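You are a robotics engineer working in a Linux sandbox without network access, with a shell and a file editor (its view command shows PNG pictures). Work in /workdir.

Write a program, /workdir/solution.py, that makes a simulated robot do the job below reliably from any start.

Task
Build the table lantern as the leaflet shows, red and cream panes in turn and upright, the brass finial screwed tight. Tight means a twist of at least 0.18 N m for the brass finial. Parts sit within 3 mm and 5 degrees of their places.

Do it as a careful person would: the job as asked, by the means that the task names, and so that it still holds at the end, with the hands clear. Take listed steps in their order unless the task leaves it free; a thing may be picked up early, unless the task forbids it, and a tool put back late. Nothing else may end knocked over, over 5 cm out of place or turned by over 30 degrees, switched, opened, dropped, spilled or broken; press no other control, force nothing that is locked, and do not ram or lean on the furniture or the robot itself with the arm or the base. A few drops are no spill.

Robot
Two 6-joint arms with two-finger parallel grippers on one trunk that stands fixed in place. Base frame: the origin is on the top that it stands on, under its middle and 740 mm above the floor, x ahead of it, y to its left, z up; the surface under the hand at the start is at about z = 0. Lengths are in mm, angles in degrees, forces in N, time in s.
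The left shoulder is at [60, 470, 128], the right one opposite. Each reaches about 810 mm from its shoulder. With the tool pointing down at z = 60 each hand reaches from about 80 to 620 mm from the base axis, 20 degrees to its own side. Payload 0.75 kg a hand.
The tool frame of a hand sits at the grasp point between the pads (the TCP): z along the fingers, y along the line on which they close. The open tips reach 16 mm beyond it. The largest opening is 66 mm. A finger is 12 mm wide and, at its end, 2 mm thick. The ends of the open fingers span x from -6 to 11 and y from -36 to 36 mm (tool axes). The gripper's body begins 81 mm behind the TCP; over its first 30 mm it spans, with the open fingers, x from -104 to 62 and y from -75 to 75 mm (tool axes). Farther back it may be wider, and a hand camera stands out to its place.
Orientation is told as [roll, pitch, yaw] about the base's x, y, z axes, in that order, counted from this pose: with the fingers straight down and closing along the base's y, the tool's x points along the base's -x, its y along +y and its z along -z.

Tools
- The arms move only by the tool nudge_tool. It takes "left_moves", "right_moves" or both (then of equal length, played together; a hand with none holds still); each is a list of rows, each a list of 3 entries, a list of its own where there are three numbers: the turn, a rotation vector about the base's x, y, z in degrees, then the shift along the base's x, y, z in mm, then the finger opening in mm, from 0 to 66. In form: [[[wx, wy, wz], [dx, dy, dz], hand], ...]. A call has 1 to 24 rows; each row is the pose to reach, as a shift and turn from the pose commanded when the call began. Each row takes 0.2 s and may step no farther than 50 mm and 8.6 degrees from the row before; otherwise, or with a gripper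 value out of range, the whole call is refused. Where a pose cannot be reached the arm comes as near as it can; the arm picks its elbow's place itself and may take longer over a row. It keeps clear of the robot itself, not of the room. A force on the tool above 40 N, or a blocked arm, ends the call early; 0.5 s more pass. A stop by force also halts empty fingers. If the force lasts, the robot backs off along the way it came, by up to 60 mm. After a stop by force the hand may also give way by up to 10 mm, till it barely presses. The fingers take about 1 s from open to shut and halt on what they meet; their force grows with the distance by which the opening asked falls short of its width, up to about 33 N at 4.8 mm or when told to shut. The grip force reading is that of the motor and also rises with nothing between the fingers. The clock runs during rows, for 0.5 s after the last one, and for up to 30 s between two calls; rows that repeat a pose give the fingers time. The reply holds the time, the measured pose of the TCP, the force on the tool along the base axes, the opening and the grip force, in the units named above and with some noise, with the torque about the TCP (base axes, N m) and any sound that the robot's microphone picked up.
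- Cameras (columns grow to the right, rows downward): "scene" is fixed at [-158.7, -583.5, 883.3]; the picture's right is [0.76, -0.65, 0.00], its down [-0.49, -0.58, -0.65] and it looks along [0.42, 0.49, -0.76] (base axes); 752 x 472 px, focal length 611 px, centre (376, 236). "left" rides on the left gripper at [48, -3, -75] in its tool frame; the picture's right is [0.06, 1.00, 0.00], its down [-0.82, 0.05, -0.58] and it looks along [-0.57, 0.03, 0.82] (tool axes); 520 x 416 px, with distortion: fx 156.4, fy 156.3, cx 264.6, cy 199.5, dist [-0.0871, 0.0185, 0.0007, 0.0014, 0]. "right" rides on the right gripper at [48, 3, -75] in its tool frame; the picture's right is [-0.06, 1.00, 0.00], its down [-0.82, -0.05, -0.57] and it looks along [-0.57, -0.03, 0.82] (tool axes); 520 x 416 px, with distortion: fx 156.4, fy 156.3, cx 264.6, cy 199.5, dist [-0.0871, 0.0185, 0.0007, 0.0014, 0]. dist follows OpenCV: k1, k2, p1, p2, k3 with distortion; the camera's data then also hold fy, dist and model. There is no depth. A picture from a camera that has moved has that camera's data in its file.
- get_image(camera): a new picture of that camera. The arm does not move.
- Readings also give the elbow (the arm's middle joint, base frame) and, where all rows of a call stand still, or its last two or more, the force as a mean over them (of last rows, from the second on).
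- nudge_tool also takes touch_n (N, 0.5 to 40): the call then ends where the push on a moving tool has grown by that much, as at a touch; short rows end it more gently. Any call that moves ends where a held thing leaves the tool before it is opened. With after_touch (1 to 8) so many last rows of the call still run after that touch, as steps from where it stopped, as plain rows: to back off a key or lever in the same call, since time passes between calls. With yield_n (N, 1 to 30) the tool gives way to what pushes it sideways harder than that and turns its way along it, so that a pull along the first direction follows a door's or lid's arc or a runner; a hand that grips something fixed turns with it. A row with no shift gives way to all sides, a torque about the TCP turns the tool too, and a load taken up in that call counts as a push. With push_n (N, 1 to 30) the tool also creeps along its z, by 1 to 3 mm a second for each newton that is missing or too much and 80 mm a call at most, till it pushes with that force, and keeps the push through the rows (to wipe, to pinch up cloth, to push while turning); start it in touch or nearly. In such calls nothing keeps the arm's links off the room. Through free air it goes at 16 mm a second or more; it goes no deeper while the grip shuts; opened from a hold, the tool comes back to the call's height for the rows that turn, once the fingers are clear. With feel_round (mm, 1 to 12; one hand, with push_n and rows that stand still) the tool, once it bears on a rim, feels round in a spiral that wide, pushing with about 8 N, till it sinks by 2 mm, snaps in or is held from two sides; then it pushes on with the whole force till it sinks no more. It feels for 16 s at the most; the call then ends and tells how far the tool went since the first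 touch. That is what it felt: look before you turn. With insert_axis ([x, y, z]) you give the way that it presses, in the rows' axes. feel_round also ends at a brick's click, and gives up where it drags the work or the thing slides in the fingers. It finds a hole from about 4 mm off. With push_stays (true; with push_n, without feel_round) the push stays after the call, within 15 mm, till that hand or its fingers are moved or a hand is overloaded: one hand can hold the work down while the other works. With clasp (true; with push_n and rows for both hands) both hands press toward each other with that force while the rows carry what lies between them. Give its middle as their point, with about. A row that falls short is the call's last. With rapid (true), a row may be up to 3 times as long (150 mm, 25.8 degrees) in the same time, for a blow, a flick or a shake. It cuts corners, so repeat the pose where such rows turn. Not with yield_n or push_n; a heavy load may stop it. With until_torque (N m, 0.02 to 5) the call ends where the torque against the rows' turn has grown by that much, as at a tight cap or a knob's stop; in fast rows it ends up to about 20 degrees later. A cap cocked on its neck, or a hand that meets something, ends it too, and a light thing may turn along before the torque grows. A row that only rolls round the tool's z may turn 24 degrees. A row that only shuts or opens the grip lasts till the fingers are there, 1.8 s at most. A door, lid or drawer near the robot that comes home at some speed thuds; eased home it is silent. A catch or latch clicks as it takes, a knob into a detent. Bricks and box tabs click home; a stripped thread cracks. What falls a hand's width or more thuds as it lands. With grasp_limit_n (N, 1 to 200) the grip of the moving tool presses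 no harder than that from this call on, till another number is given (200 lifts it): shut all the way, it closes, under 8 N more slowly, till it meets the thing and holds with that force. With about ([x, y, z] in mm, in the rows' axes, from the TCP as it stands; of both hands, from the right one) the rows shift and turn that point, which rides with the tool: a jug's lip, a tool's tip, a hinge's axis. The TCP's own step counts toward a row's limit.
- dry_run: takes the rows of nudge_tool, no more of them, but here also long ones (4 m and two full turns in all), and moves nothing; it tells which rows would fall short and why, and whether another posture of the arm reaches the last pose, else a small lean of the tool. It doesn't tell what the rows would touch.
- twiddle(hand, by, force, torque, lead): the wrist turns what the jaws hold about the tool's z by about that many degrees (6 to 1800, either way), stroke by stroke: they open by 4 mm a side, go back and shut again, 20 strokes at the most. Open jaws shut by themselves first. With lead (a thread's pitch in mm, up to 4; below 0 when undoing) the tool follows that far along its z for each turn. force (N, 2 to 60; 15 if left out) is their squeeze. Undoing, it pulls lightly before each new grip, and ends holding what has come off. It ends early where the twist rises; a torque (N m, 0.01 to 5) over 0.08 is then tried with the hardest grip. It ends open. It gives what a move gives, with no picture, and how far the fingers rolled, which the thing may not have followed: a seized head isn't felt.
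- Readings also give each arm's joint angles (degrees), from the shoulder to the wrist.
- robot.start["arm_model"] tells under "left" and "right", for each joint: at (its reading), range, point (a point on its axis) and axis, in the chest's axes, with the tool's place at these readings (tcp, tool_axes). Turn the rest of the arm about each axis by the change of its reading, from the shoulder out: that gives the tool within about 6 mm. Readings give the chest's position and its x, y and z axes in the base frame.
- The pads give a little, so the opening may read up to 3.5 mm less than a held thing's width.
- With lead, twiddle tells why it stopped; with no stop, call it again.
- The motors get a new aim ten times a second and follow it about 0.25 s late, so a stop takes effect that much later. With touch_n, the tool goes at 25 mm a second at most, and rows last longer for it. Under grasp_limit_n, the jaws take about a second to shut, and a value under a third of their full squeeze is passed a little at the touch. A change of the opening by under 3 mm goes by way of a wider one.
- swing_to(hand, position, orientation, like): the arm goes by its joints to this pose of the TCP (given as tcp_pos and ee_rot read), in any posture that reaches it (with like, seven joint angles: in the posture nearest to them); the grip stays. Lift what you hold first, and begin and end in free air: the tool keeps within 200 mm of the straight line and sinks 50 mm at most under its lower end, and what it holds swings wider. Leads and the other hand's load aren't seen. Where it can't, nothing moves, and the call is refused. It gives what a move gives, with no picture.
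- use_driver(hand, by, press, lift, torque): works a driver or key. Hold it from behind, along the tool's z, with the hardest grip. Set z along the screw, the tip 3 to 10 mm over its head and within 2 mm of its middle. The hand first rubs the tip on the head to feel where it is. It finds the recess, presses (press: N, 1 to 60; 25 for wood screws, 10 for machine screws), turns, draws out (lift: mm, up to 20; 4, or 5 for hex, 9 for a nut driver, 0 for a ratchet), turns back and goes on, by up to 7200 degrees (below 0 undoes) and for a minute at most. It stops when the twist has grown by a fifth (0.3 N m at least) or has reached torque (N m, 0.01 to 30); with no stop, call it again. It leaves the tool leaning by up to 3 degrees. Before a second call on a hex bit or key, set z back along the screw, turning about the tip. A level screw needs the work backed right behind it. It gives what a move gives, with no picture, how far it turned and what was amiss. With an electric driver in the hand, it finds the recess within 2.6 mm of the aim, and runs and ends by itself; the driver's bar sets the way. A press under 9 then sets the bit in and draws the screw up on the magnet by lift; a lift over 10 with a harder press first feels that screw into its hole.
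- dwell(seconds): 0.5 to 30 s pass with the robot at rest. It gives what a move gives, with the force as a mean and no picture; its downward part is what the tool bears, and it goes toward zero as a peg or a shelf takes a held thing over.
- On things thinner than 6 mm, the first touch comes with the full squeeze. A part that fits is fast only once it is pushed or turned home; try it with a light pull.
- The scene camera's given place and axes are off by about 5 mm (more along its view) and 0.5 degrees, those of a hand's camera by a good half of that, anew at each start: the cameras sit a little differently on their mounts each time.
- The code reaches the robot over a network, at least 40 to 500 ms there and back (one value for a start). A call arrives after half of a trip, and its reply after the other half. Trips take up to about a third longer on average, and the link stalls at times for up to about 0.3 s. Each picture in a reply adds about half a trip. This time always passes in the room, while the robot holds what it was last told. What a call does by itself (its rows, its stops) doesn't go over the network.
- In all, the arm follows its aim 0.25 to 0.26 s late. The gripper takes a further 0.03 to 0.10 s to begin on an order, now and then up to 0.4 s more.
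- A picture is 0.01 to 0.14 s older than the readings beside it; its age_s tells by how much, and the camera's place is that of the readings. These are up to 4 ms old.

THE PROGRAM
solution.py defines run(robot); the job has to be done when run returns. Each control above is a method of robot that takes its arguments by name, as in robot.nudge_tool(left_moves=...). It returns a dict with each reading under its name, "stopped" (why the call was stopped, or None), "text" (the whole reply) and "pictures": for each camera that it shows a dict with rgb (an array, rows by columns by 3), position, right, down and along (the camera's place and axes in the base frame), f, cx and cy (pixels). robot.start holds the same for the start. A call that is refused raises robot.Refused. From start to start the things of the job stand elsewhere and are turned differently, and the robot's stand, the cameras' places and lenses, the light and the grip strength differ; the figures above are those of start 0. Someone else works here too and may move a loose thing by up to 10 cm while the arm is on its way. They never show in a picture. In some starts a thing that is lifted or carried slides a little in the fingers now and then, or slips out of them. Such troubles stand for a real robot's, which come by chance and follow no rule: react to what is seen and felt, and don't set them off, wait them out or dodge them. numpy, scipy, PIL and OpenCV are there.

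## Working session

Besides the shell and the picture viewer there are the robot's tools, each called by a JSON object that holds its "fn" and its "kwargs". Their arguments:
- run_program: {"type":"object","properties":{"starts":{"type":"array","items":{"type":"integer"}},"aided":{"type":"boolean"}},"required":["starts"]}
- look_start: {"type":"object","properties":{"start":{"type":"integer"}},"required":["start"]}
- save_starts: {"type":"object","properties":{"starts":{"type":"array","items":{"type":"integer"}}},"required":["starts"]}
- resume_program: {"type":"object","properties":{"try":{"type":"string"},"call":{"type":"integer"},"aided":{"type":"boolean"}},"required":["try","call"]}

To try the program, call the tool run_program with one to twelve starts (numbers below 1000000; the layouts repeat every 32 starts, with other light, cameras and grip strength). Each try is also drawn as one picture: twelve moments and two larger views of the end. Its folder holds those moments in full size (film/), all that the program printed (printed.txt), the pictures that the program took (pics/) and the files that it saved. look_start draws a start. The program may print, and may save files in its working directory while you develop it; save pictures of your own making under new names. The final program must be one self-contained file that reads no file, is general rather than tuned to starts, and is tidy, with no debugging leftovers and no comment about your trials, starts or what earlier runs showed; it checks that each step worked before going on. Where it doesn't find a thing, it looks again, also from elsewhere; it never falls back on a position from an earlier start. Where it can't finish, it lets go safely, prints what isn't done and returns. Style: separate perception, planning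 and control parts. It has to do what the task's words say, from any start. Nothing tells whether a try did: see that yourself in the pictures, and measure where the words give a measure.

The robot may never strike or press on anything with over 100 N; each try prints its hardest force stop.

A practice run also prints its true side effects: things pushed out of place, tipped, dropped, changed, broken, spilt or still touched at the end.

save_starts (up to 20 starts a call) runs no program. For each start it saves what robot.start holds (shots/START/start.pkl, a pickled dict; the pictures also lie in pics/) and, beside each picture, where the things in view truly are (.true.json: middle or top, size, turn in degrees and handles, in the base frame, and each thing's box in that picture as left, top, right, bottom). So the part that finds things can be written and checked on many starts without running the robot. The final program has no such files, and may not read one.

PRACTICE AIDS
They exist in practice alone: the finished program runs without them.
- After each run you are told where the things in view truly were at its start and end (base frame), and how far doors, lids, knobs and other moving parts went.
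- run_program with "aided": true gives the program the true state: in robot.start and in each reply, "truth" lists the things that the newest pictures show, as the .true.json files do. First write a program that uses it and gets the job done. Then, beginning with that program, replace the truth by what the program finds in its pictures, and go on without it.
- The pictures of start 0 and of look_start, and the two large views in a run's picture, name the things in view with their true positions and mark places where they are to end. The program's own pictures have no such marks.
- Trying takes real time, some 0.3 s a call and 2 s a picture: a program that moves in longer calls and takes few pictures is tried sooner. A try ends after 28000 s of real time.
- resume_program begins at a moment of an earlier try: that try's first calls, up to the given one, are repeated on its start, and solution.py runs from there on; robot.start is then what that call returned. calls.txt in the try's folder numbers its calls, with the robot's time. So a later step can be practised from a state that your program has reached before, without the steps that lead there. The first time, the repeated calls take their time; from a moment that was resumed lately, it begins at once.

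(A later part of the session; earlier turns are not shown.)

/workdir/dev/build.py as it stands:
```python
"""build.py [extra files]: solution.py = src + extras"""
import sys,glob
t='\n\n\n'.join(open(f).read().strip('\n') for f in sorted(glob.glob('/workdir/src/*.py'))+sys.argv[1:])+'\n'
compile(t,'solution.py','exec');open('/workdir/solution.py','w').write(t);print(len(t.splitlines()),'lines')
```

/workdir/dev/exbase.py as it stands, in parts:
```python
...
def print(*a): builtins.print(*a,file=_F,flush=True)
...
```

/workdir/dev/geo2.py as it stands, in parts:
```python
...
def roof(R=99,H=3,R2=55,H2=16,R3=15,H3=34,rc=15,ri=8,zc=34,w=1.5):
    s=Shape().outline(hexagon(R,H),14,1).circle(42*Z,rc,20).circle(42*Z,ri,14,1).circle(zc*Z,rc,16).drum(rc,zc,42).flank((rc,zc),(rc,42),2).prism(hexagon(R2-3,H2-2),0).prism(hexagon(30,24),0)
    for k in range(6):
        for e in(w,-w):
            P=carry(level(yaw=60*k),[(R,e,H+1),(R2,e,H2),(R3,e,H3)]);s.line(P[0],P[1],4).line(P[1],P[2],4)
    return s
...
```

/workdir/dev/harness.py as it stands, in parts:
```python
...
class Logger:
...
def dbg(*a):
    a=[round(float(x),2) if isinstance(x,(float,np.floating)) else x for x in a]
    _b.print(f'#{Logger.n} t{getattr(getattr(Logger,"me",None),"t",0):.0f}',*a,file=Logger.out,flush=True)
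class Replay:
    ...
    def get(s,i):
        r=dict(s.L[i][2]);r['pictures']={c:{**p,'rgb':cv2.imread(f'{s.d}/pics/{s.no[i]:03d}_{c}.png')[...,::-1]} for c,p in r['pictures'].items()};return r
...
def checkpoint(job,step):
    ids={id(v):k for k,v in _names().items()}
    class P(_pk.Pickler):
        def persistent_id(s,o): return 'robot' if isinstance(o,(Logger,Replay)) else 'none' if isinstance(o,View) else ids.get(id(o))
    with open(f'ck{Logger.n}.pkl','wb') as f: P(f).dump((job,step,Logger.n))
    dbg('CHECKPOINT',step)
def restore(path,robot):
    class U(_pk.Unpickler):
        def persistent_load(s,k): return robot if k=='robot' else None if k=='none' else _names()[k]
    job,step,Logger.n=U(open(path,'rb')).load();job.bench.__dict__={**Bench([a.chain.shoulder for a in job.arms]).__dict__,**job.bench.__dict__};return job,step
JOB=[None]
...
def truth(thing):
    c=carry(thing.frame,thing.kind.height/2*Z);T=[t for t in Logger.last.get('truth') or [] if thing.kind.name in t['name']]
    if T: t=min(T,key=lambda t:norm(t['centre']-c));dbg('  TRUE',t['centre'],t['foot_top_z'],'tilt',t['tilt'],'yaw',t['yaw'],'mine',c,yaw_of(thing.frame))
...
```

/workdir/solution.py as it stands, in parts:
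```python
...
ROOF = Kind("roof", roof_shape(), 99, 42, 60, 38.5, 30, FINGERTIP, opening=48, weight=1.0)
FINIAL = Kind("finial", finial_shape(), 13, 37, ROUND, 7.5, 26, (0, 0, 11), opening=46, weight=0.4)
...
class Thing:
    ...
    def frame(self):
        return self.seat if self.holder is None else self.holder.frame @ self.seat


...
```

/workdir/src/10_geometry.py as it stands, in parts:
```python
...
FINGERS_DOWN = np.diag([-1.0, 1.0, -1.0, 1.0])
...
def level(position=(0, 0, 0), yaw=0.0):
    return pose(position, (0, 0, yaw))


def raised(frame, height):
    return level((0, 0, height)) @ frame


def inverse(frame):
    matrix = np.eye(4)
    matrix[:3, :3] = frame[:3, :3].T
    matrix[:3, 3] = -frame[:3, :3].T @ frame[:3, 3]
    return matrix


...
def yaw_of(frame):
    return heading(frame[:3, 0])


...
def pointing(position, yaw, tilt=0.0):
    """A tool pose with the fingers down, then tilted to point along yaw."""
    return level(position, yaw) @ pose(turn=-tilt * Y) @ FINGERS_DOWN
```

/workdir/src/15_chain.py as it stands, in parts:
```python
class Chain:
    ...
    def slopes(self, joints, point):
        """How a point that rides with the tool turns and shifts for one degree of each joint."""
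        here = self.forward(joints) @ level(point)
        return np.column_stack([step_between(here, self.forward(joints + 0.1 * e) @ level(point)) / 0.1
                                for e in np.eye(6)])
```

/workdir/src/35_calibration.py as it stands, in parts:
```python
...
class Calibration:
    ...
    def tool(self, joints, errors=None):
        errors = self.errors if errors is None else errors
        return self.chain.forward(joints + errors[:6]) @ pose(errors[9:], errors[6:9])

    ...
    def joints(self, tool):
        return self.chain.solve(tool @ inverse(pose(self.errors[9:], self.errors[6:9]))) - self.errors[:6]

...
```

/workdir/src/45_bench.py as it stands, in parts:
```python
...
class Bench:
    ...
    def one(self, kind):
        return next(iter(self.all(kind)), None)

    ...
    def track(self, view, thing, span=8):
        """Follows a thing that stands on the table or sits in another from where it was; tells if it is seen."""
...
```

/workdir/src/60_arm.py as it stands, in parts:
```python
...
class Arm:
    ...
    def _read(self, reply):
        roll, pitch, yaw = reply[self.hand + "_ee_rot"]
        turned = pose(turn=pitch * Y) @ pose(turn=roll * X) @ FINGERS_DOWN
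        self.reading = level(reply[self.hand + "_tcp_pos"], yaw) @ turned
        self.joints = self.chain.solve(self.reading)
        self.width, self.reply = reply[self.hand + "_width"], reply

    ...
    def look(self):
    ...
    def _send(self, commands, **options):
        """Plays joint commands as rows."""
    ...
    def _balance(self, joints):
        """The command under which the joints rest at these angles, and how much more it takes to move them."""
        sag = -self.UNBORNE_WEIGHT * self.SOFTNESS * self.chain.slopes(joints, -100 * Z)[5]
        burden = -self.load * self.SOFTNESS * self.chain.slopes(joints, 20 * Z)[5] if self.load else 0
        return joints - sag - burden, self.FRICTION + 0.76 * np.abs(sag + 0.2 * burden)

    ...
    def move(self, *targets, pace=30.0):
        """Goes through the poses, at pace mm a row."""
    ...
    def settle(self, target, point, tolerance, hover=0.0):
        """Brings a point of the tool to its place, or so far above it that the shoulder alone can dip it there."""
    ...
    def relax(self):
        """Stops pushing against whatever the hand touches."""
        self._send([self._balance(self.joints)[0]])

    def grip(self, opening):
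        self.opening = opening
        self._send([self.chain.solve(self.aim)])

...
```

```bash
cd /workdir; sed -n '/ADD finial/,$p' runs/016_start103/out.txt | cut -c1-220 | head -70; cat dev/show.py
```

```text
#450 t852 ADD finial [388.67  91.94] [209.38  -0.27] left 1.13 0.0
#452 t859 went right [ 299.9 -446.4  240. ] [ 0.1   0.07  0.18 -1.34  0.25  0.68]
#454 t866 went left [388.67  91.94  73.  ] [ 0.35 -0.05  0.1  -0.28 -0.66 -3.19]
#455 t866 track finial 0.47 57 [-0.02  0.02  0.   -0.07  0.64 -0.12]
#457 t869 track finial 0.47 52 [-0.01 -0.06  0.   -0.11 -0.16 -0.03]
#457 t869   settle [-0.36 -0.17  0.12  0.34 -1.03] -2.12
#458 t872   settle [ 0.01 -0.01 -0.07  0.39  0.92] 1.21
#459 t874   settle [-0.09  0.16  0.03 -0.33 -0.12] 1.11
#460 t875 GRASP finial [ 0.16 -0.13 -0.03 -0.18 -0.25 -1.12] width 24.6
#461 t878 LIFT finial left [-0.06 -0.11  0.01  0.38 -0.62  0.49] [-0.03 -0.03  0.15  0.05 -0.01 -0.06] [ 0.   -8.73 -4.93 -0.08  0.03  0.  ]
#462 t878 held finial [0.55 0.57 0.45 0.57] 29 [ 0.01 -0.01 -0.   -0.07  0.02 -0.06]
#463 t883 went left [209.43  -0.32 208.07] [ 0.08  0.01 -0.1   0.9  -0.77 -1.27]
#464 t883 held finial [0.5  0.51 0.44 0.4 ] 29 [-0.   -0.01  0.   -0.02 -0.   -0.02]
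#464 t883 track base 0.62 149 [-0.13 -0.09 -0.05  1.38 -0.8  -0.03]
#464 t883   own roof 0.63 149 [-0.37  0.04  0.   -0.04 -0.01  0.13]
#466 t887 held finial [0.57 0.59 0.59 0.44] 29 [ 0.01 -0.03 -0.   -0.02  0.01 -0.  ]
#466 t887 track base 0.6 131 [ 0.02  0.18  0.06 -0.12  0.5   0.12]
#466 t887   own roof 0.6 131 [-0.06  0.14 -0.04 -0.02  0.03  0.08]
#466 t887   settle [-0.36  0.27  0.05 -0.54 -0.49] 0.17
#467 t889   settle [ 0.06  0.38  0.08 -0.56  0.74] 1.14
#468 t891   settle [0.2  0.25 0.08 0.32 0.67] -0.36
#469 t893   settle [ 0.21  0.2   0.07  0.1  -0.44] 1.43
#470 t895   settle [ 0.29  0.21  0.07 -0.24  0.34] -2.27
#471 t897   settle [ 0.08  0.12  0.07  0.18 -0.66] 2.93
#472 t899   settle [ 0.32  0.22  0.07 -0.14  0.31] -1.97
#475 t903 held finial [0.55 0.57 0.57 0.58] 29 [ 0.   -0.03 -0.   -0.02  0.01 -0.03]
#475 t903 track base 0.6 126 [0.06 0.01 0.02 0.09 0.52 0.03]
#475 t903   own roof 0.6 126 [ 0.13  0.13  0.06  0.08 -0.06  0.  ]
#475 t903 TAP finial [0. 0.] [-0.23  0.09 13.17] [-0.15 -0.21  6.75] [ 0.13 -0.37 -0.19 -0.19 -0.58  6.71]
#475 t903   TRUE [209.0, 1.0, 189.0] [170.0, 207.0] tilt 0 yaw -7.0 mine [210.83  -0.38 187.78] -25.17
#477 t906 held finial [0.5  0.51 0.51 0.5 ] 29 [-0.    0.03  0.   -0.08 -0.   -0.09]
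#477 t906 track base 0.61 123 [ 0.01 -0.01 -0.01 -0.05 -0.35 -0.13]
#477 t906   own roof 0.61 123 [ 0.06  0.07  0.01  0.02 -0.02  0.  ]
#477 t906 SEATED finial [-0.92 -0.37 -0.03 -0.46 -1.06  5.25]
#477 t906   TRUE [209.0, 0.0, 187.0] [168.0, 206.0] tilt 0 yaw -8.0 mine [210.61  -0.87 186.18] -25.0
#477 t906 CHECKPOINT 99
#479 t970 twiddle [  -0.86   -0.46 -139.97   -1.3     2.27    0.1 ] time_s: 970.4
left_tcp_pos: [210.2, 1.4, 178.4]
left_ee_rot: [-0.7, 0.8, 134.8]
left_ft_force: [0.6, 1.3, -0.8]
left_mean force: [-0.6, 3.2, -1.48]
left_ft_torque: [0.15, 0.07, 0.0]
left_width: 58.1
left_grasp_force: 0.0
left_joint angles: [72.6, 27.3, 0.0, 60.6, -1.0, 91.6, -152.6]
left_elbow: [117.1, 288.2, 367.0]
right_tcp_pos: [300.5, -441.0, 242.2]
right_ee_rot: [1.7, -1.2, 2.8]
right_ft_force: [0.6, 1.0, 0.2]
right_mean force: [0.42, -0.09, 0.06]
right_ft_torque: [-0.01, 0.0, -0.01]
right_width: 47.6
right_grasp_force: 0.1
right_joint angles: [5.5, -22.9, 0.0, 110.2, 1.6, 91.5, 2.7]
right_elbow: [-2.0, -476.0, 428.0]
chest position: [-0.1, 0.1, 128.0]
chest axes: [[1.0, 0.0, 0.0], [0.0, 1.0, 0.0], [0.0, 0.0, 1.0]]
fingers rolled: 341.0
strokes: 7
#483 t975 track base 0.55 242 [-0.11 -0.4  -0.09 -0.33 -1.05  0.3 ]
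#483 t975   own finial 0.51 56 [ 0.03 -0.3  -0.   -0.81  0.29  0.15]
#483 t975 LEFT finial [-0.1  -0.29  0.   -0.61  0.61  0.15]
#483 t975   TRUE [208.0, 0.0, 186.0] [168.0, 205.0] tilt 0 yaw 24.0 mine [208.88  -0.17 181.39] -25.06
#483 t975 CHECKPOINT 18
#486 t988 went left [299.9 446.6 240. ] [ 0.72  1.24 -0.25 -0.24  0.11 11.29]
#486 t988 MEM 169 CPU 45.19
"""show.py run n1 n2r n3f n4h: pictures with the fits made on them (r raw, f full, h first fit only)"""
from lib import *
run=sys.argv[1];R=Replay(run);F=[]
with open(R.d+'/fits.pkl','rb') as f:
    while True:
        try: F.append(pickle.load(f))
        except EOFError: break
ims=[];ns=[a for a in sys.argv[2:] if a[0]!='-'];size=int(next((a[2:] for a in sys.argv if a[:2]=='-s'),620))
for a in ns:
    n=int(a.rstrip('rfh'));p=next(iter(R.get(n)['pictures'].values()));v=View(p);fs=[f for f in F if f[0]==n][:1 if 'h' in a else None]
    P=np.vstack([f[1] for f in fs]+[np.zeros((0,2))]);S=np.concatenate([f[2] for f in fs]+[[]])
    if 'r' in a and len(P): P=np.array([P.min(0),P.max(0)]);S=[0,0]
    im=draw(v,P,S,size,full='f' in a).copy();cv2.putText(im,a,(5,18),0,.6,(0,255,255),2);ims.append(im)
mont(ims,min(len(ims),1900//max(i.shape[1] for i in ims)),'v/a.png')
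```

```bash
cd /workdir; ls runs/016_start103 | head -50; cat runs/016_start103/printed.txt | head; tail -5 runs/016_start103/calls.txt; for s in 101 102 104 105 106 107 27; do echo == $s; sed -n '/ADD finial/,$p' runs/016_start$s/out.txt | grep "TRUE\|TAP\|SEATED\|twiddle\|LEFT\|TEXT\|STOP" | cut -c1-200; done
```

```text
calls.txt
ck117.pkl
ck140.pkl
ck161.pkl
ck182.pkl
ck204.pkl
ck232.pkl
ck254.pkl
ck279.pkl
ck299.pkl
ck323.pkl
ck347.pkl
ck372.pkl
ck398.pkl
ck423.pkl
ck44.pkl
ck450.pkl
ck477.pkl
ck483.pkl
ck61.pkl
ck89.pkl
film
film.png
fits.pkl
log.pkl
out.txt
pics
printed.txt
solution.py
survey.pkl
views.pkl
482 975.1 s nudge_tool
483 975.3 s get_image
484 979.8 s nudge_tool
485 983.7 s nudge_tool
486 987.7 s nudge_tool
== 101
#496 t875 TAP finial [0. 0.] [-0.09 -0.06 12.2 ] [-0.32 -0.25  5.35] [ 0.77  0.06 -0.14 -0.21 -0.15  5.2 ]
#498 t877 SEATED finial [-0.77 -0.35 -0.19 -0.29 -0.39  5.22]
#500 t932 STOPPED the force on the tool changed by as much as was asked; the commanded pose is now the measured one
#500 t932 twiddle [ -1.24  -0.49 -41.26  -1.02   0.46  42.38] time_s: 931.7
#504 t936 LEFT finial [ 0.17 -0.21  0.   -0.3  -1.04  0.11]
== 102
#487 t902 TAP finial [0. 0.] [-0.46 -0.6  12.97] [-0.21 -0.92  5.49] [-0.55  0.1  -0.48 -0.41 -0.51  5.29]
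#489 t904 SEATED finial [ 0.85 -0.37 -0.06 -0.39 -0.16  5.44]
#491 t943 STOPPED the arm has no room for the strokes
#491 t943 twiddle [  -1.04   -3.3  -175.84    0.55   -2.48    5.9 ] time_s: 942.8
#495 t949 LEFT finial [ 0.3  -0.09  0.   -0.32 -0.89  0.14]
== 104
#517 t916 TAP finial [0. 0.] [-0.49  0.53 12.92] [-0.22  0.42  5.8 ] [ 0.46  0.04 -0.16  0.09 -0.29  5.32]
#519 t918 SEATED finial [-0.85 -0.17 -0.17 -0.02 -0.46  5.37]
#521 t982 twiddle [  -0.33    0.09 -175.65    0.74    3.27   -8.32] time_s: 982.0
#525 t986 LEFT finial [-0.07 -0.18  0.   -0.44  0.24  0.05]
== 105
#496 t870 TAP finial [0. 0.] [ 0.16  0.77 14.43] [0.35 0.51 5.51] [ 0.03  0.09 -0.08  0.5   0.12  5.58]
#498 t872 SEATED finial [-1.24 -0.2  -0.13  0.81 -0.05  5.42]
#500 t957 twiddle [   0.18    0.45 -150.57    0.38   -0.05   12.89] time_s: 956.7
#504 t962 LEFT finial [-0.05 -0.08 -0.   -0.4   0.17  0.07]
== 106
#500 t917 TAP finial [0. 0.] [ 0.03  0.26 14.21] [ 0.2  -0.65  6.01] [-0.02 -0.28  0.54 -0.14 -0.47  5.45]
#502 t920 SEATED finial [-0.71 -0.4   0.03 -0.01 -0.67  5.38]
#504 t985 twiddle [  3.58  -7.11 174.69   0.6    2.99   2.22] time_s: 985.4
#508 t990 LEFT finial [ 0.21 -0.11 -0.    0.24 -0.94 -0.09]
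== 107
#515 t1126 TAP finial [0. 0.] [ 0.12 -0.07 12.04] [ 0.67 -0.78  6.33] [ 0.15 -0.11 -0.03  0.11 -0.64  5.15]
#517 t1129 SEATED finial [-0.94 -0.15  0.16  0.23 -0.89  5.1 ]
#519 t1205 twiddle [  -1.12    1.6  -150.51    0.13    0.71   18.62] time_s: 1204.7
#523 t1210 LEFT finial [ 0.09 -0.03  0.   -0.47  0.19  0.01]
== 27
#470 t977 TAP finial [0. 0.] [-0.32  0.19 13.95] [ 0.6  -0.7   4.63] [ 0.6   0.32  0.11 -0.06 -0.3   4.68]
#470 t977   TRUE [306.0, 170.0, 187.0] [169.0, 206.0] tilt 0 yaw -79.0 mine [306.84 172.13 185.92] -14.11
#472 t980 SEATED finial [-0.92 -0.78  0.22  0.12 -0.56  4.72]
#472 t980   TRUE [306.0, 170.0, 187.0] [168.0, 206.0] tilt 0 yaw -79.0 mine [306.63 172.38 185.58] -14.07
#474 t1045 twiddle [   0.35   -1.35 -156.97   -0.08   -1.4     3.55] time_s: 1045.0
#478 t1050 LEFT finial [ 0.12 -0.27  0.   -0.69 -0.05  0.19]
#478 t1050   TRUE [306.0, 169.0, 186.0] [167.0, 204.0] tilt 0 yaw 151.0 mine [305.62 172.52 181.63] -14.46
```

```bash
cd /workdir; python dev/show.py 016_start103 455r 462f 464f 466f 477f 483r -s620
```

```text
(no output)
```

View /workdir/v/a.png

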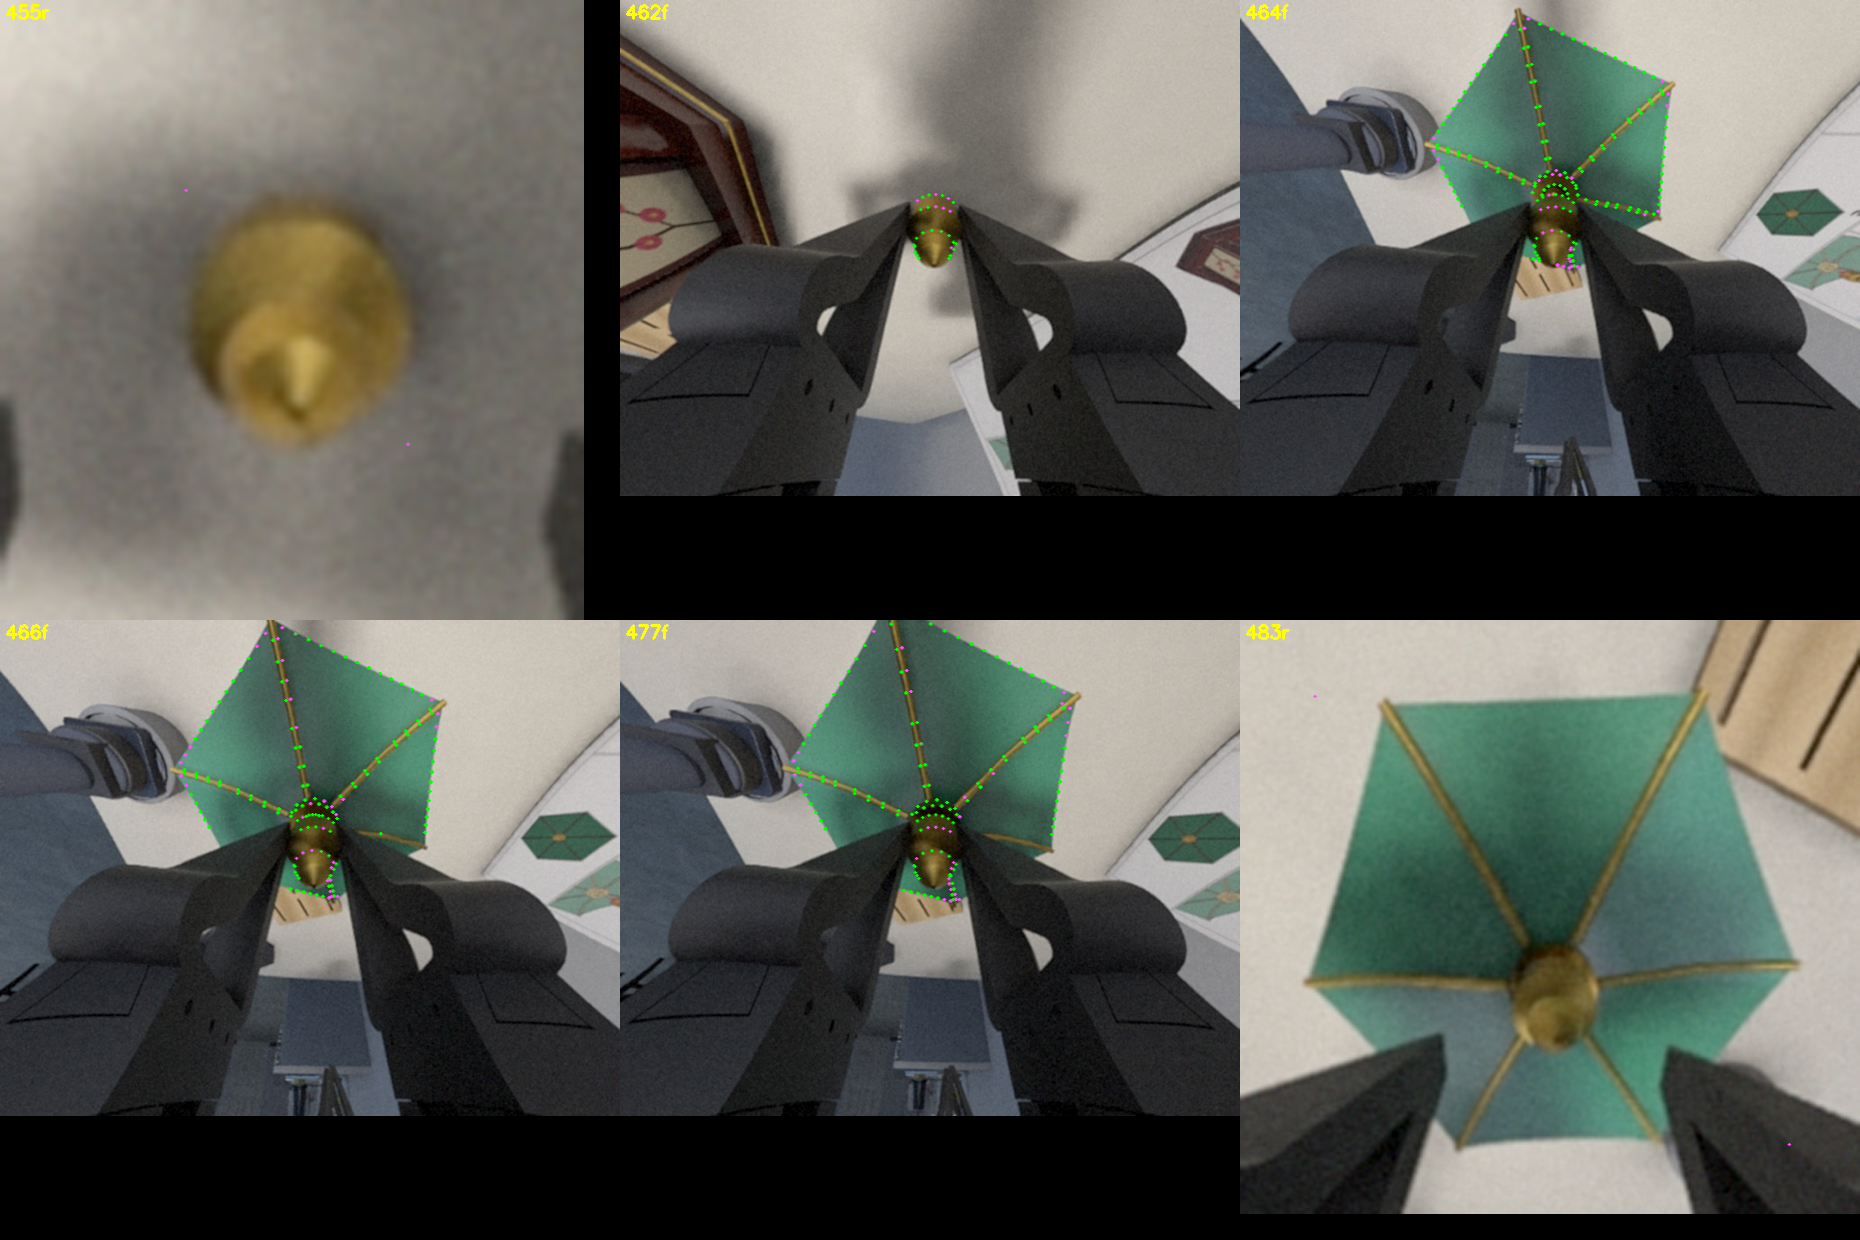

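```bash
cd /workdir; python - <<'E'
import pickle
f=open('runs/016_start103/log.pkl','rb');n,k,r=pickle.load(f);print(r['arm_model']['left']['range'])
E
cat > dev/ex15.py <<'E'
def roll(arm, angle, rate, **options):
    count=min(int(abs(angle)/rate)+1,24);axis=arm.aim[:3,2]
    rows=[[(axis*angle*(k+1)/count).tolist(),[0,0,0],float(arm.opening)] for k in range(count)]
    q=arm.joints[5]
    r=arm.robot.nudge_tool(**{arm.hand+'_moves':rows},**options)
    arm._read(r);arm.aim=arm.reading if r['stopped'] else arm.aim@level(yaw=angle)
    dbg('roll',angle,q-arm.joints[5],'j6',arm.joints[5],'T',r[arm.hand+'_ft_torque'],'F',r[arm.hand+'_ft_force'],'w',arm.width,r[arm.hand+'_grasp_force'],arm.tool[:3,3])
    if r['stopped']: dbg(' | '.join(l for l in r['text'].split('\n') if not l.startswith(('left_','right_','chest'))))
    return r['stopped']
def main(robot):
    job,step=restore(open('/workdir/dev/resume.txt').read().strip(),robot);JOB[0]=job
    thing=job.bench.one(FINIAL);arm=thing.holder;roof=job.bench.one(ROOF)
    lo,hi=arm.chain.limits[5]+(10,-10)
    grasp=inverse(thing.seat);dbg(grasp)
    for stroke in range(10):
        rest,fr=arm._balance(arm.joints)
        step=-3/arm.chain.slopes(arm.joints,FINIAL.pad)[5,1]*np.eye(6)[1]
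        arm._send([rest+np.sign(step)*fr+step])
        s=roll(arm,min(arm.joints[5]-lo,330),14,until_torque=0.1);truth(thing)
        if s: break
        arm.relax();arm.grip(38);frame=thing.frame
        roll(arm,arm.joints[5]-hi,23)
        thing.holder,thing.seat=roof.holder,inverse(roof.holder.frame)@frame
        job.bench.track(arm.look(),thing);truth(thing)
        place=level(roof.frame[:3,3]*(1,1,0)+Z*thing.frame[2,3])
        place=level(thing.frame[:3,3])
        goal=place@pointing(FINIAL.grip_height*Z,yaw_of(arm.tool@FINGERS_DOWN))@level(-np.array(FINIAL.pad))
        arm.settle(goal,FINIAL.pad,0.7)
        arm.grip(0)
        thing.holder,thing.seat=arm,inverse(arm.tool)@thing.frame
    checkpoint(job,98)
    for i in range(12):
        s=roll(arm,4,1,until_torque=0.3);truth(thing)
        r=robot.dwell(seconds=0.5);dbg('dwell',r[arm.hand+'_ft_torque'])
        if s or abs(r[arm.hand+'_ft_torque'][2])>0.3: break
    arm.relax();arm.grip(46);arm.move(raised(arm.tool,50),pace=12);arm.look();truth(thing)
def run(robot):
    robot=Logger(robot)
    try: main(robot)
    except Exception as e: dbg(_tb.format_exc());print('experiment ended early',e)
E
echo /workdir/runs/016_start103/ck477.pkl > dev/resume.txt; python dev/build.py dev/harness.py dev/ex15.py
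```

```text
[[-175.0, 175.0], [-104.0, 70.0], [0.0, 0.0], [2.0, 178.0], [-175.0, 175.0], [-105.0, 126.0], [-175.0, 175.0]]
1744 lines
```

{"fn": "resume_program", "kwargs": {"try": "016_start103", "call": 477, "aided": true}}

```text
start 103: the program ran to its end; ended at 1087 s after 100 calls; force stops 0; side effects: none; picture: runs/017_start103/film.png
truly, at the start (base frame, mm): battery candle middle [90.0, 50.0, 28.0], turned 1.0 degrees; amber shade middle [423.0, 5.0, 33.0], turned 14.0 degrees; lantern post middle [159.0, 334.0, 63.0], turned 109.0 degrees; red pane middle [142.0, -204.0, 58.0], turned -63.0 degrees; lantern post middle [174.0, 291.0, 63.0], turned 109.0 degrees; cream pane middle [175.0, -267.0, 58.0], turned -63.0 degrees; lantern post middle [189.0, 249.0, 63.0], turned 109.0 degrees; red pane middle [188.0, -180.0, 58.0], turned -63.0 degrees; lantern post middle [206.0, 350.0, 63.0], turned 109.0 degrees; cream pane middle [221.0, -243.0, 58.0], turned -63.0 degrees; lantern post middle [221.0, 308.0, 63.0], turned 109.0 degrees; red pane middle [235.0, -156.0, 58.0], turned -63.0 degrees; lantern post middle [236.0, 265.0, 63.0], turned 109.0 degrees; cream pane middle [267.0, -219.0, 58.0], turned -63.0 degrees; crown frame middle [405.0, 289.0, 29.0], turned -125.0 degrees; green roof middle [430.0, -156.0, 21.0], turned -87.0 degrees
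truly, at the end (base frame, mm): lantern post middle [232.0, -66.0, 67.0], turned 71.0 degrees; red pane middle [256.0, -42.0, 62.0], turned -130.0 degrees; lantern post middle [163.0, -53.0, 67.0], turned 76.0 degrees; lantern post middle [139.0, 12.0, 67.0], turned 91.0 degrees; red pane middle [219.0, 61.0, 62.0], turned 170.0 degrees; lantern post middle [278.0, -14.0, 68.0], turned 70.0 degrees; cream pane middle [196.0, -62.0, 62.0], turned 170.0 degrees; lantern post middle [257.0, 53.0, 68.0], turned 68.0 degrees; red pane middle [150.0, -21.0, 62.0], turned -70.0 degrees; lantern post middle [184.0, 66.0, 67.0], turned 45.0 degrees; cream pane middle [162.0, 39.0, 62.0], turned -130.0 degrees; green roof middle [214.0, 0.0, 146.0], turned -74.0 degrees; brass finial middle [216.0, -2.0, 186.0], turned -26.0 degrees; lantern base middle [208.0, -1.0, 16.0], turned -10.0 degrees; pane rack middle [205.0, -212.0, 10.0], turned -63.0 degrees; post rack middle [197.0, 302.0, 10.0], turned -71.0 degrees
```

```bash
cd /workdir; grep -v "settle" runs/017_start103/out.txt | cut -c1-230
```

```text
#477 t0 [[-0.5   0.87 -0.   -0.23]
 [ 0.87  0.5   0.    0.32]
 [ 0.    0.   -1.   17.19]
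 [ 0.    0.    0.    1.  ]]
#479 t910 roll 152.63 152.69 j6 -165.07 T [-0.07, 0.04, 0.04] F [-2.6, 5.2, 2.1] w 24.6 27.9 [209.63  -0.59 184.23]
#479 t910   TRUE [209.0, -1.0, 187.0] [168.0, 205.0] tilt 0 yaw -161.0 mine [209.4   -0.28 185.54] -177.58
#482 t916 roll -330.06 -329.32 j6 164.26 T [-0.2, -0.07, 0.01] F [-1.2, 5.5, -4.1] w 38.2 0.0 [209.74  -0.28 184.42]
#483 t916 track base 0.56 189 [ 0.05  0.37 -0.1  -1.12 -0.37 -0.05]
#483 t916   own finial 0.6 52 [-0.34  0.13  0.   -0.28  0.03 -0.07]
#483 t916   TRUE [208.0, 0.0, 187.0] [168.0, 205.0] tilt 0 yaw -161.0 mine [210.02  -0.44 185.41] -177.68
#489 t930 roll 329.73 329.31 j6 -164.57 T [0.26, 0.17, 0.02] F [0.2, 0.9, 5.8] w 24.6 27.8 [209.63  -0.79 183.41]
#489 t930   TRUE [209.0, -1.0, 186.0] [167.0, 204.0] tilt 0 yaw -130.0 mine [210.07  -0.97 184.11] -146.97
#492 t936 roll -329.76 -329.32 j6 164.56 T [-0.16, -0.09, -0.01] F [-1.6, 3.7, -2.8] w 38.2 0.0 [209.74  -0.37 183.  ]
#493 t936 track base 0.57 186 [-0.18 -0.13 -0.13  0.02 -0.67  0.16]
#493 t936   own finial 0.62 52 [-0.21  0.41  0.   -0.35 -0.08 -0.01]
#493 t936   TRUE [208.0, -1.0, 186.0] [167.0, 204.0] tilt 0 yaw -130.0 mine [209.83  -1.02 184.46] -147.31
#498 t949 roll 329.96 329.36 j6 -164.4 T [0.21, 0.17, 0.01] F [0.8, -5.9, 10.8] w 24.6 28.2 [210.25  -3.19 182.82]
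#498 t949   TRUE [209.0, -2.0, 185.0] [166.0, 203.0] tilt 0 yaw -101.0 mine [209.77  -2.59 183.48] -116.6
#501 t954 roll -329.6 -329.1 j6 164.5 T [-0.14, -0.11, 0.02] F [-0.3, 1.1, -1.7] w 38.2 0.0 [210.47  -2.97 182.72]
#502 t954 track base 0.5 188 [ 0.06 -0.05 -0.08  0.   -0.47  0.1 ]
#502 t954   own finial 0.55 52 [ 0.21 -0.04  0.   -1.44 -0.3   0.1 ]
#502 t954   TRUE [208.0, -1.0, 185.0] [166.0, 203.0] tilt 0 yaw -100.0 mine [209.96  -1.79 183.87] -116.88
#512 t976 roll 329.95 329.4 j6 -164.45 T [-0.09, -0.02, -0.02] F [-0.4, 3.6, 2.0] w 24.6 28.3 [209.76  -3.78 184.03]
#512 t976   TRUE [208.0, -3.0, 184.0] [166.0, 203.0] tilt 0 yaw -70.0 mine [209.97  -2.98 182.98] -86.17
#515 t983 roll -329.74 -329.26 j6 164.52 T [-0.19, -0.02, -0.01] F [-1.3, 3.8, -2.5] w 38.2 0.1 [209.88  -3.77 184.54]
#516 t983 track base 0.56 189 [ 0.08  0.   -0.33 -0.25  0.65 -0.12]
#516 t983   own finial 0.53 53 [ 0.22  0.32  0.   -0.07  0.21 -0.14]
#516 t983   TRUE [208.0, -1.0, 184.0] [165.0, 202.0] tilt 0 yaw -70.0 mine [209.57  -1.22 183.11] -86.81
#522 t997 roll 330 329.62 j6 -164.55 T [0.22, 0.07, 0.04] F [-0.9, 0.7, 5.6] w 24.6 28.0 [210.15  -2.69 181.61]
#522 t997   TRUE [209.0, -2.0, 183.0] [164.0, 202.0] tilt 0 yaw -40.0 mine [209.8   -2.25 181.91] -56.41
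#525 t1003 roll -329.75 -329.22 j6 164.47 T [0.17, 0.08, -0.02] F [2.0, -5.3, 1.4] w 38.2 0.1 [210.77  -2.67 182.92]
#526 t1003 track base 0.5 183 [-0.12 -0.29  0.27  0.6  -0.33  0.27]
#526 t1003   own finial 0.59 53 [ 0.22 -0.11  0.   -1.31  1.01  0.38]
#526 t1003   TRUE [208.0, -1.0, 183.0] [164.0, 201.0] tilt 0 yaw -40.0 mine [209.55  -1.07 181.05] -56.33
#531 t1015 roll 330 329.47 j6 -164.37 T [0.22, 0.17, -0.02] F [1.7, -3.2, 8.0] w 24.6 28.1 [210.04  -2.29 180.61]
#531 t1015   TRUE [209.0, -2.0, 182.0] [164.0, 201.0] tilt 0 yaw -10.0 mine [209.96  -2.33 180.17] -25.73
#534 t1021 roll -329.6 -329.2 j6 164.6 T [0.04, 0.01, -0.05] F [0.7, -4.3, 0.8] w 38.2 0.0 [210.46  -2.57 181.52]
#535 t1021 track base 0.53 177 [-0.01 -0.1   0.33  0.2  -0.18  0.21]
#535 t1021   own finial 0.62 39 [ 0.01 -0.26 -0.   -0.61  0.55  0.15]
#535 t1021   TRUE [208.0, -1.0, 182.0] [164.0, 201.0] tilt 0 yaw -9.0 mine [209.67  -1.57 180.63] -25.6
#541 t1035 roll 330 329.58 j6 -164.57 T [0.28, 0.14, 0.05] F [0.7, -0.8, 6.6] w 24.6 27.9 [210.05  -2.6  179.02]
#541 t1035   TRUE [209.0, -2.0, 181.0] [163.0, 200.0] tilt 0 yaw 21.0 mine [209.98  -2.63 179.44] 4.9
#544 t1041 roll -329.7 -329.64 j6 164.93 T [-0.12, -0.1, -0.02] F [-0.9, 4.7, -3.1] w 38.2 0.0 [210.46  -2.18 179.71]
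#545 t1041 track base 0.53 177 [ 0.12  0.01  0.37  0.11  0.08 -0.48]
#545 t1041   own finial 0.63 39 [-0.38 -0.44 -0.   -0.45  1.36  0.38]
#545 t1041   TRUE [208.0, -1.0, 181.0] [163.0, 200.0] tilt 0 yaw 21.0 mine [209.79  -1.5  179.43] 5.18
#549 t1047 STOPPED stopped in row 3 (left hand): the torque grew by the amount asked; the commanded pose is now the measured one
#549 t1047 roll 330 29.72 j6 135.4 T [-0.3, -0.15, -0.07] F [-2.2, 6.1, 0.2] w 24.6 27.5 [210.38  -1.53 179.52]
#549 t1047 time_s: 1046.9 | left joints allow a turn about the tool's z of: [310.0, -40.0] | stopped in row 3 (left hand): the torque grew by the amount asked; the commanded pose is now the measured one
#549 t1047   TRUE [209.0, -1.0, 181.0] [163.0, 200.0] tilt 0 yaw -9.0 mine [210.07  -1.14 179.53] -24.52
#549 t1047 CHECKPOINT 98
#550 t1049 roll 4 2.77 j6 132.63 T [-0.26, -0.12, 0.06] F [-1.7, 5.1, 1.0] w 24.6 28.0 [210.52  -1.72 179.42]
#550 t1049   TRUE [209.0, -2.0, 181.0] [163.0, 200.0] tilt 0 yaw -12.0 mine [210.23  -1.32 179.43] -27.31
#551 t1050 dwell [-0.2, -0.09, 0.06]
#552 t1052 roll 4 3.88 j6 128.75 T [-0.04, -0.22, 0.17] F [-0.9, 2.1, 1.2] w 24.6 27.5 [210.27  -1.72 179.74]
#552 t1052   TRUE [209.0, -2.0, 182.0] [163.0, 200.0] tilt 0 yaw -16.0 mine [210.    -1.3  179.75] -31.11
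#553 t1053 dwell [0.02, -0.18, 0.12]
#554 t1054 roll 4 3.72 j6 125.03 T [0.27, 0.14, 0.25] F [0.9, -3.5, 4.6] w 24.6 27.3 [209.71  -1.72 180.14]
#554 t1054   TRUE [209.0, -1.0, 182.0] [163.0, 201.0] tilt 0 yaw -19.0 mine [209.48  -1.28 180.15] -34.91
#555 t1056 dwell [0.23, 0.14, 0.19]
#556 t1057 roll 4 3.88 j6 121.14 T [0.2, 0.05, 0.27] F [0.8, -0.4, 1.2] w 24.6 27.8 [209.86  -1.72 180.35]
#556 t1057   TRUE [209.0, -1.0, 182.0] [164.0, 201.0] tilt 0 yaw -23.0 mine [209.66  -1.27 180.36] -38.71
#557 t1059 dwell [0.07, 0.04, 0.22]
#558 t1060 roll 4 3.78 j6 117.37 T [-0.08, -0.03, 0.31] F [-1.6, 2.1, 1.6] w 24.6 28.1 [209.81  -2.33 180.75]
#558 t1060   TRUE [209.0, -2.0, 183.0] [164.0, 201.0] tilt 1 yaw -26.0 mine [209.64  -1.86 180.76] -42.51
#559 t1062 dwell [-0.1, -0.05, 0.27]
#560 t1063 roll 4 4.2 j6 113.16 T [-0.06, -0.02, 0.32] F [-1.6, 1.9, 0.2] w 24.6 27.8 [209.77  -2.34 180.96]
#560 t1063   TRUE [209.0, -2.0, 183.0] [164.0, 202.0] tilt 1 yaw -28.0 mine [209.63  -1.86 180.96] -46.71
#561 t1064 dwell [-0.03, -0.05, 0.25]
#562 t1066 roll 4 4.29 j6 108.87 T [-0.01, -0.03, 0.27] F [-0.9, -1.2, 1.6] w 24.6 28.2 [209.52  -2.55 181.16]
#562 t1066   TRUE [209.0, -2.0, 183.0] [164.0, 202.0] tilt 1 yaw -29.0 mine [209.42  -2.06 181.17] -51.01
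#563 t1068 dwell [0.01, 0.0, 0.22]
#564 t1069 roll 4 4.5 j6 104.37 T [-0.08, -0.04, 0.17] F [-2.8, 5.2, -0.5] w 24.6 28.4 [209.17  -2.57 181.17]
#564 t1069   TRUE [210.0, -2.0, 183.0] [164.0, 202.0] tilt 1 yaw -29.0 mine [209.11  -2.08 181.18] -55.5
#565 t1070 dwell [-0.09, -0.05, 0.15]
#566 t1072 roll 4 4.1 j6 100.27 T [0.13, -0.02, 0.15] F [-0.7, -0.8, 1.2] w 24.2 27.7 [208.92  -2.69 180.98]
#566 t1072   TRUE [211.0, -1.0, 183.0] [164.0, 202.0] tilt 1 yaw -29.0 mine [208.89  -2.2  180.98] -59.6
#567 t1073 dwell [0.09, 0.04, 0.17]
#568 t1075 roll 4 3.7 j6 96.56 T [-0.16, -0.04, 0.21] F [-4.8, 8.5, -4.3] w 23.8 27.9 [208.27  -2.52 180.99]
#568 t1075   TRUE [211.0, -1.0, 183.0] [164.0, 202.0] tilt 1 yaw -29.0 mine [208.27  -2.03 181.  ] -63.3
#569 t1076 dwell [-0.07, 0.01, 0.12]
#570 t1078 roll 4 3.86 j6 92.71 T [-0.07, -0.06, 0.21] F [-2.6, 5.0, -2.0] w 23.8 28.6 [208.21  -2.45 181.3 ]
#570 t1078   TRUE [211.0, -1.0, 183.0] [164.0, 202.0] tilt 1 yaw -30.0 mine [208.24  -1.95 181.31] -67.11
#571 t1079 dwell [-0.01, -0.05, 0.22]
#572 t1081 roll 4 4.63 j6 88.08 T [0.1, 0.02, 0.13] F [-1.6, 2.0, -0.5] w 23.4 27.7 [208.26  -2.48 181.31]
#572 t1081   TRUE [213.0, -1.0, 183.0] [164.0, 202.0] tilt 1 yaw -29.0 mine [208.33  -1.99 181.31] -71.7
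#573 t1082 dwell [0.17, 0.04, 0.15]
#577 t1087   TRUE [216.0, -2.0, 186.0] [166.0, 205.0] tilt 4 yaw -26.0 mine [208.56  -5.65 250.29] -71.0
```

```bash
cd /workdir; cat > dev/tq.py <<'E'
import pickle,sys
d='/workdir/runs/'+sys.argv[1];L=[]
with open(d+'/log.pkl','rb') as f:
    while True:
        try: L.append(pickle.load(f))
        except EOFError: break
for i,(n,k,r) in list(enumerate(L))[int(sys.argv[2]):]:
    T={t['name']:t for t in r.get('truth') or []};h=sys.argv[3] if len(sys.argv)>3 else 'left'
    print(i,n,r.get(h+'_ft_torque',[0]*3)[2],r.get(h+'_ft_force',[0]*3)[2],r.get(h+'_joint angles',[0])[-1],[(x[:7],T[x]['yaw'],T[x]['centre'][2],T[x]['tilt']) for x in('brass finial','green roof','crown frame','lantern base') if x in T],[t['tilt'] for t in r.get('truth') or [] if 'post' in t['name']])
print(L[-2][2].get('truth')[-1] if L[-2][2].get('truth') else '')
E
python dev/tq.py 017_start103 66
```

```text
66 nudge_tool 0.03 1.6 -164.7 [('brass f', 21.0, 181.0, 0), ('green r', -70.0, 141.0, 0), ('crown f', 170.0, 144.0, 0)] [0, 0, 0, 0, 0]
67 nudge_tool -0.02 -3.1 164.9 [('brass f', 21.0, 181.0, 0), ('green r', -70.0, 141.0, 0), ('crown f', 170.0, 144.0, 0)] [0, 0, 0, 0, 0]
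68 get_image 0 0 0 [('brass f', 21.0, 181.0, 0), ('green r', -70.0, 141.0, 0), ('crown f', 170.0, 144.0, 0)] [0, 0, 0, 0, 0]
69 nudge_tool -0.04 -2.6 165.1 [('brass f', 21.0, 181.0, 0), ('green r', -70.0, 141.0, 0), ('crown f', 170.0, 144.0, 0)] [0, 0, 0, 0, 0]
70 nudge_tool 0.02 0.6 165.1 [('brass f', 21.0, 181.0, 0), ('green r', -70.0, 141.0, 0), ('crown f', 170.0, 144.0, 0)] [0, 1, 0, 0, 0]
71 nudge_tool 0.0 4.5 165.1 [('brass f', 21.0, 181.0, 0), ('green r', -70.0, 141.0, 0), ('crown f', 170.0, 144.0, 0)] [0, 0, 0, 0, 0]
72 nudge_tool -0.07 0.2 135.4 [('brass f', -9.0, 181.0, 0), ('green r', -68.0, 142.0, 0), ('crown f', 172.0, 144.0, 0)] [2, 2, 2, 0, 1]
73 nudge_tool 0.06 1.0 132.6 [('brass f', -12.0, 181.0, 0), ('green r', -71.0, 142.0, 0), ('crown f', 169.0, 144.0, 0)] [1, 0, 1, 1, 1]
74 dwell 0.06 0.1 132.5 [('brass f', -12.0, 181.0, 0), ('green r', -72.0, 142.0, 0), ('crown f', 169.0, 144.0, 0)] [1, 0, 1, 1, 1]
75 nudge_tool 0.17 1.2 128.7 [('brass f', -16.0, 182.0, 0), ('green r', -75.0, 142.0, 0), ('crown f', 165.0, 145.0, 0)] [3, 2, 3, 4, 3]
76 dwell 0.12 0.1 128.5 [('brass f', -16.0, 182.0, 0), ('green r', -75.0, 142.0, 0), ('crown f', 165.0, 145.0, 0)] [3, 2, 3, 4, 3]
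77 nudge_tool 0.25 4.6 124.9 [('brass f', -19.0, 182.0, 0), ('green r', -76.0, 142.0, 0), ('crown f', 164.0, 145.0, 0)] [3, 3, 4, 4, 4]
78 dwell 0.19 4.5 124.7 [('brass f', -19.0, 182.0, 0), ('green r', -76.0, 142.0, 0), ('crown f', 164.0, 145.0, 0)] [3, 3, 4, 4, 4]
79 nudge_tool 0.27 1.2 121.1 [('brass f', -23.0, 182.0, 0), ('green r', -77.0, 143.0, 0), ('crown f', 163.0, 145.0, 0)] [4, 4, 4, 5, 5]
80 dwell 0.22 -0.3 120.8 [('brass f', -23.0, 182.0, 0), ('green r', -77.0, 143.0, 0), ('crown f', 163.0, 145.0, 0)] [4, 4, 4, 5, 5]
81 nudge_tool 0.31 1.6 117.3 [('brass f', -26.0, 183.0, 1), ('green r', -78.0, 143.0, 1), ('crown f', 162.0, 146.0, 1)] [5, 4, 5, 6, 5]
82 dwell 0.27 0.1 116.9 [('brass f', -26.0, 183.0, 1), ('green r', -78.0, 143.0, 1), ('crown f', 162.0, 146.0, 1)] [5, 4, 5, 6, 6]
83 nudge_tool 0.32 0.2 113.1 [('brass f', -28.0, 183.0, 1), ('green r', -78.0, 143.0, 1), ('crown f', 162.0, 146.0, 1)] [5, 4, 5, 6, 6]
84 dwell 0.25 0.3 112.8 [('brass f', -29.0, 183.0, 1), ('green r', -78.0, 143.0, 1), ('crown f', 162.0, 146.0, 1)] [5, 4, 5, 6, 6]
85 nudge_tool 0.27 1.6 108.8 [('brass f', -29.0, 183.0, 1), ('green r', -79.0, 143.0, 1), ('crown f', 161.0, 146.0, 1)] [5, 5, 5, 6, 6]
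86 dwell 0.22 2.0 108.7 [('brass f', -29.0, 183.0, 1), ('green r', -79.0, 143.0, 1), ('crown f', 161.0, 146.0, 1)] [5, 5, 5, 6, 6]
87 nudge_tool 0.17 -0.5 104.3 [('brass f', -29.0, 183.0, 1), ('green r', -79.0, 143.0, 1), ('crown f', 161.0, 146.0, 1)] [4, 5, 5, 6, 6]
88 dwell 0.15 -3.1 104.2 [('brass f', -29.0, 183.0, 1), ('green r', -79.0, 143.0, 1), ('crown f', 161.0, 146.0, 1)] [4, 4, 5, 6, 6]
89 nudge_tool 0.15 1.2 100.2 [('brass f', -29.0, 183.0, 1), ('green r', -78.0, 143.0, 1), ('crown f', 162.0, 146.0, 1)] [4, 4, 5, 6, 6]
90 dwell 0.17 2.9 100.2 [('brass f', -29.0, 183.0, 1), ('green r', -78.0, 143.0, 1), ('crown f', 162.0, 146.0, 1)] [4, 4, 5, 6, 6]
91 nudge_tool 0.21 -4.3 96.5 [('brass f', -29.0, 183.0, 1), ('green r', -78.0, 143.0, 1), ('crown f', 162.0, 146.0, 1)] [4, 4, 5, 6, 6]
92 dwell 0.12 -3.7 96.3 [('brass f', -29.0, 183.0, 1), ('green r', -78.0, 143.0, 1), ('crown f', 162.0, 146.0, 1)] [4, 4, 6, 6, 6]
93 nudge_tool 0.21 -2.0 92.7 [('brass f', -30.0, 183.0, 1), ('green r', -79.0, 143.0, 1), ('crown f', 162.0, 146.0, 1)] [4, 4, 6, 6, 7]
94 dwell 0.22 -2.1 92.5 [('brass f', -30.0, 183.0, 1), ('green r', -79.0, 143.0, 1), ('crown f', 162.0, 146.0, 1)] [4, 4, 6, 6, 7]
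95 nudge_tool 0.13 -0.5 88.1 [('brass f', -29.0, 183.0, 1), ('green r', -77.0, 143.0, 1), ('crown f', 163.0, 146.0, 1)] [2, 3, 5, 6, 6]
96 dwell 0.15 0.5 88.0 [('brass f', -29.0, 183.0, 1), ('green r', -77.0, 143.0, 1), ('crown f', 163.0, 146.0, 1)] [2, 3, 5, 6, 6]
97 nudge_tool -0.02 -7.3 88.1 [('brass f', -28.0, 190.0, 1), ('green r', -77.0, 150.0, 1), ('crown f', 163.0, 153.0, 1)] [1, 0, 1, 5, 4]
98 nudge_tool 0.03 -4.3 88.1 [('brass f', -26.0, 186.0, 4), ('green r', -74.0, 146.0, 4), ('crown f', 166.0, 149.0, 4)] [0, 1, 1, 4, 1]
99 nudge_tool 0.02 -4.5 89.0 [('brass f', -26.0, 186.0, 4), ('green r', -74.0, 146.0, 4), ('crown f', 166.0, 149.0, 4)] [0, 1, 1, 4, 1]
100 get_image 0 0 0 [('brass f', -26.0, 186.0, 4), ('green r', -74.0, 146.0, 4), ('crown f', 166.0, 149.0, 4)] [0, 1, 1, 4, 1]
{'name': 'brass finial', 'centre': [216.0, -2.0, 186.0], 'size': [26.0, 26.0, 37.0], 'yaw': -26.0, 'tilt': 4, 'foot_top_z': [166.0, 205.0]}
```

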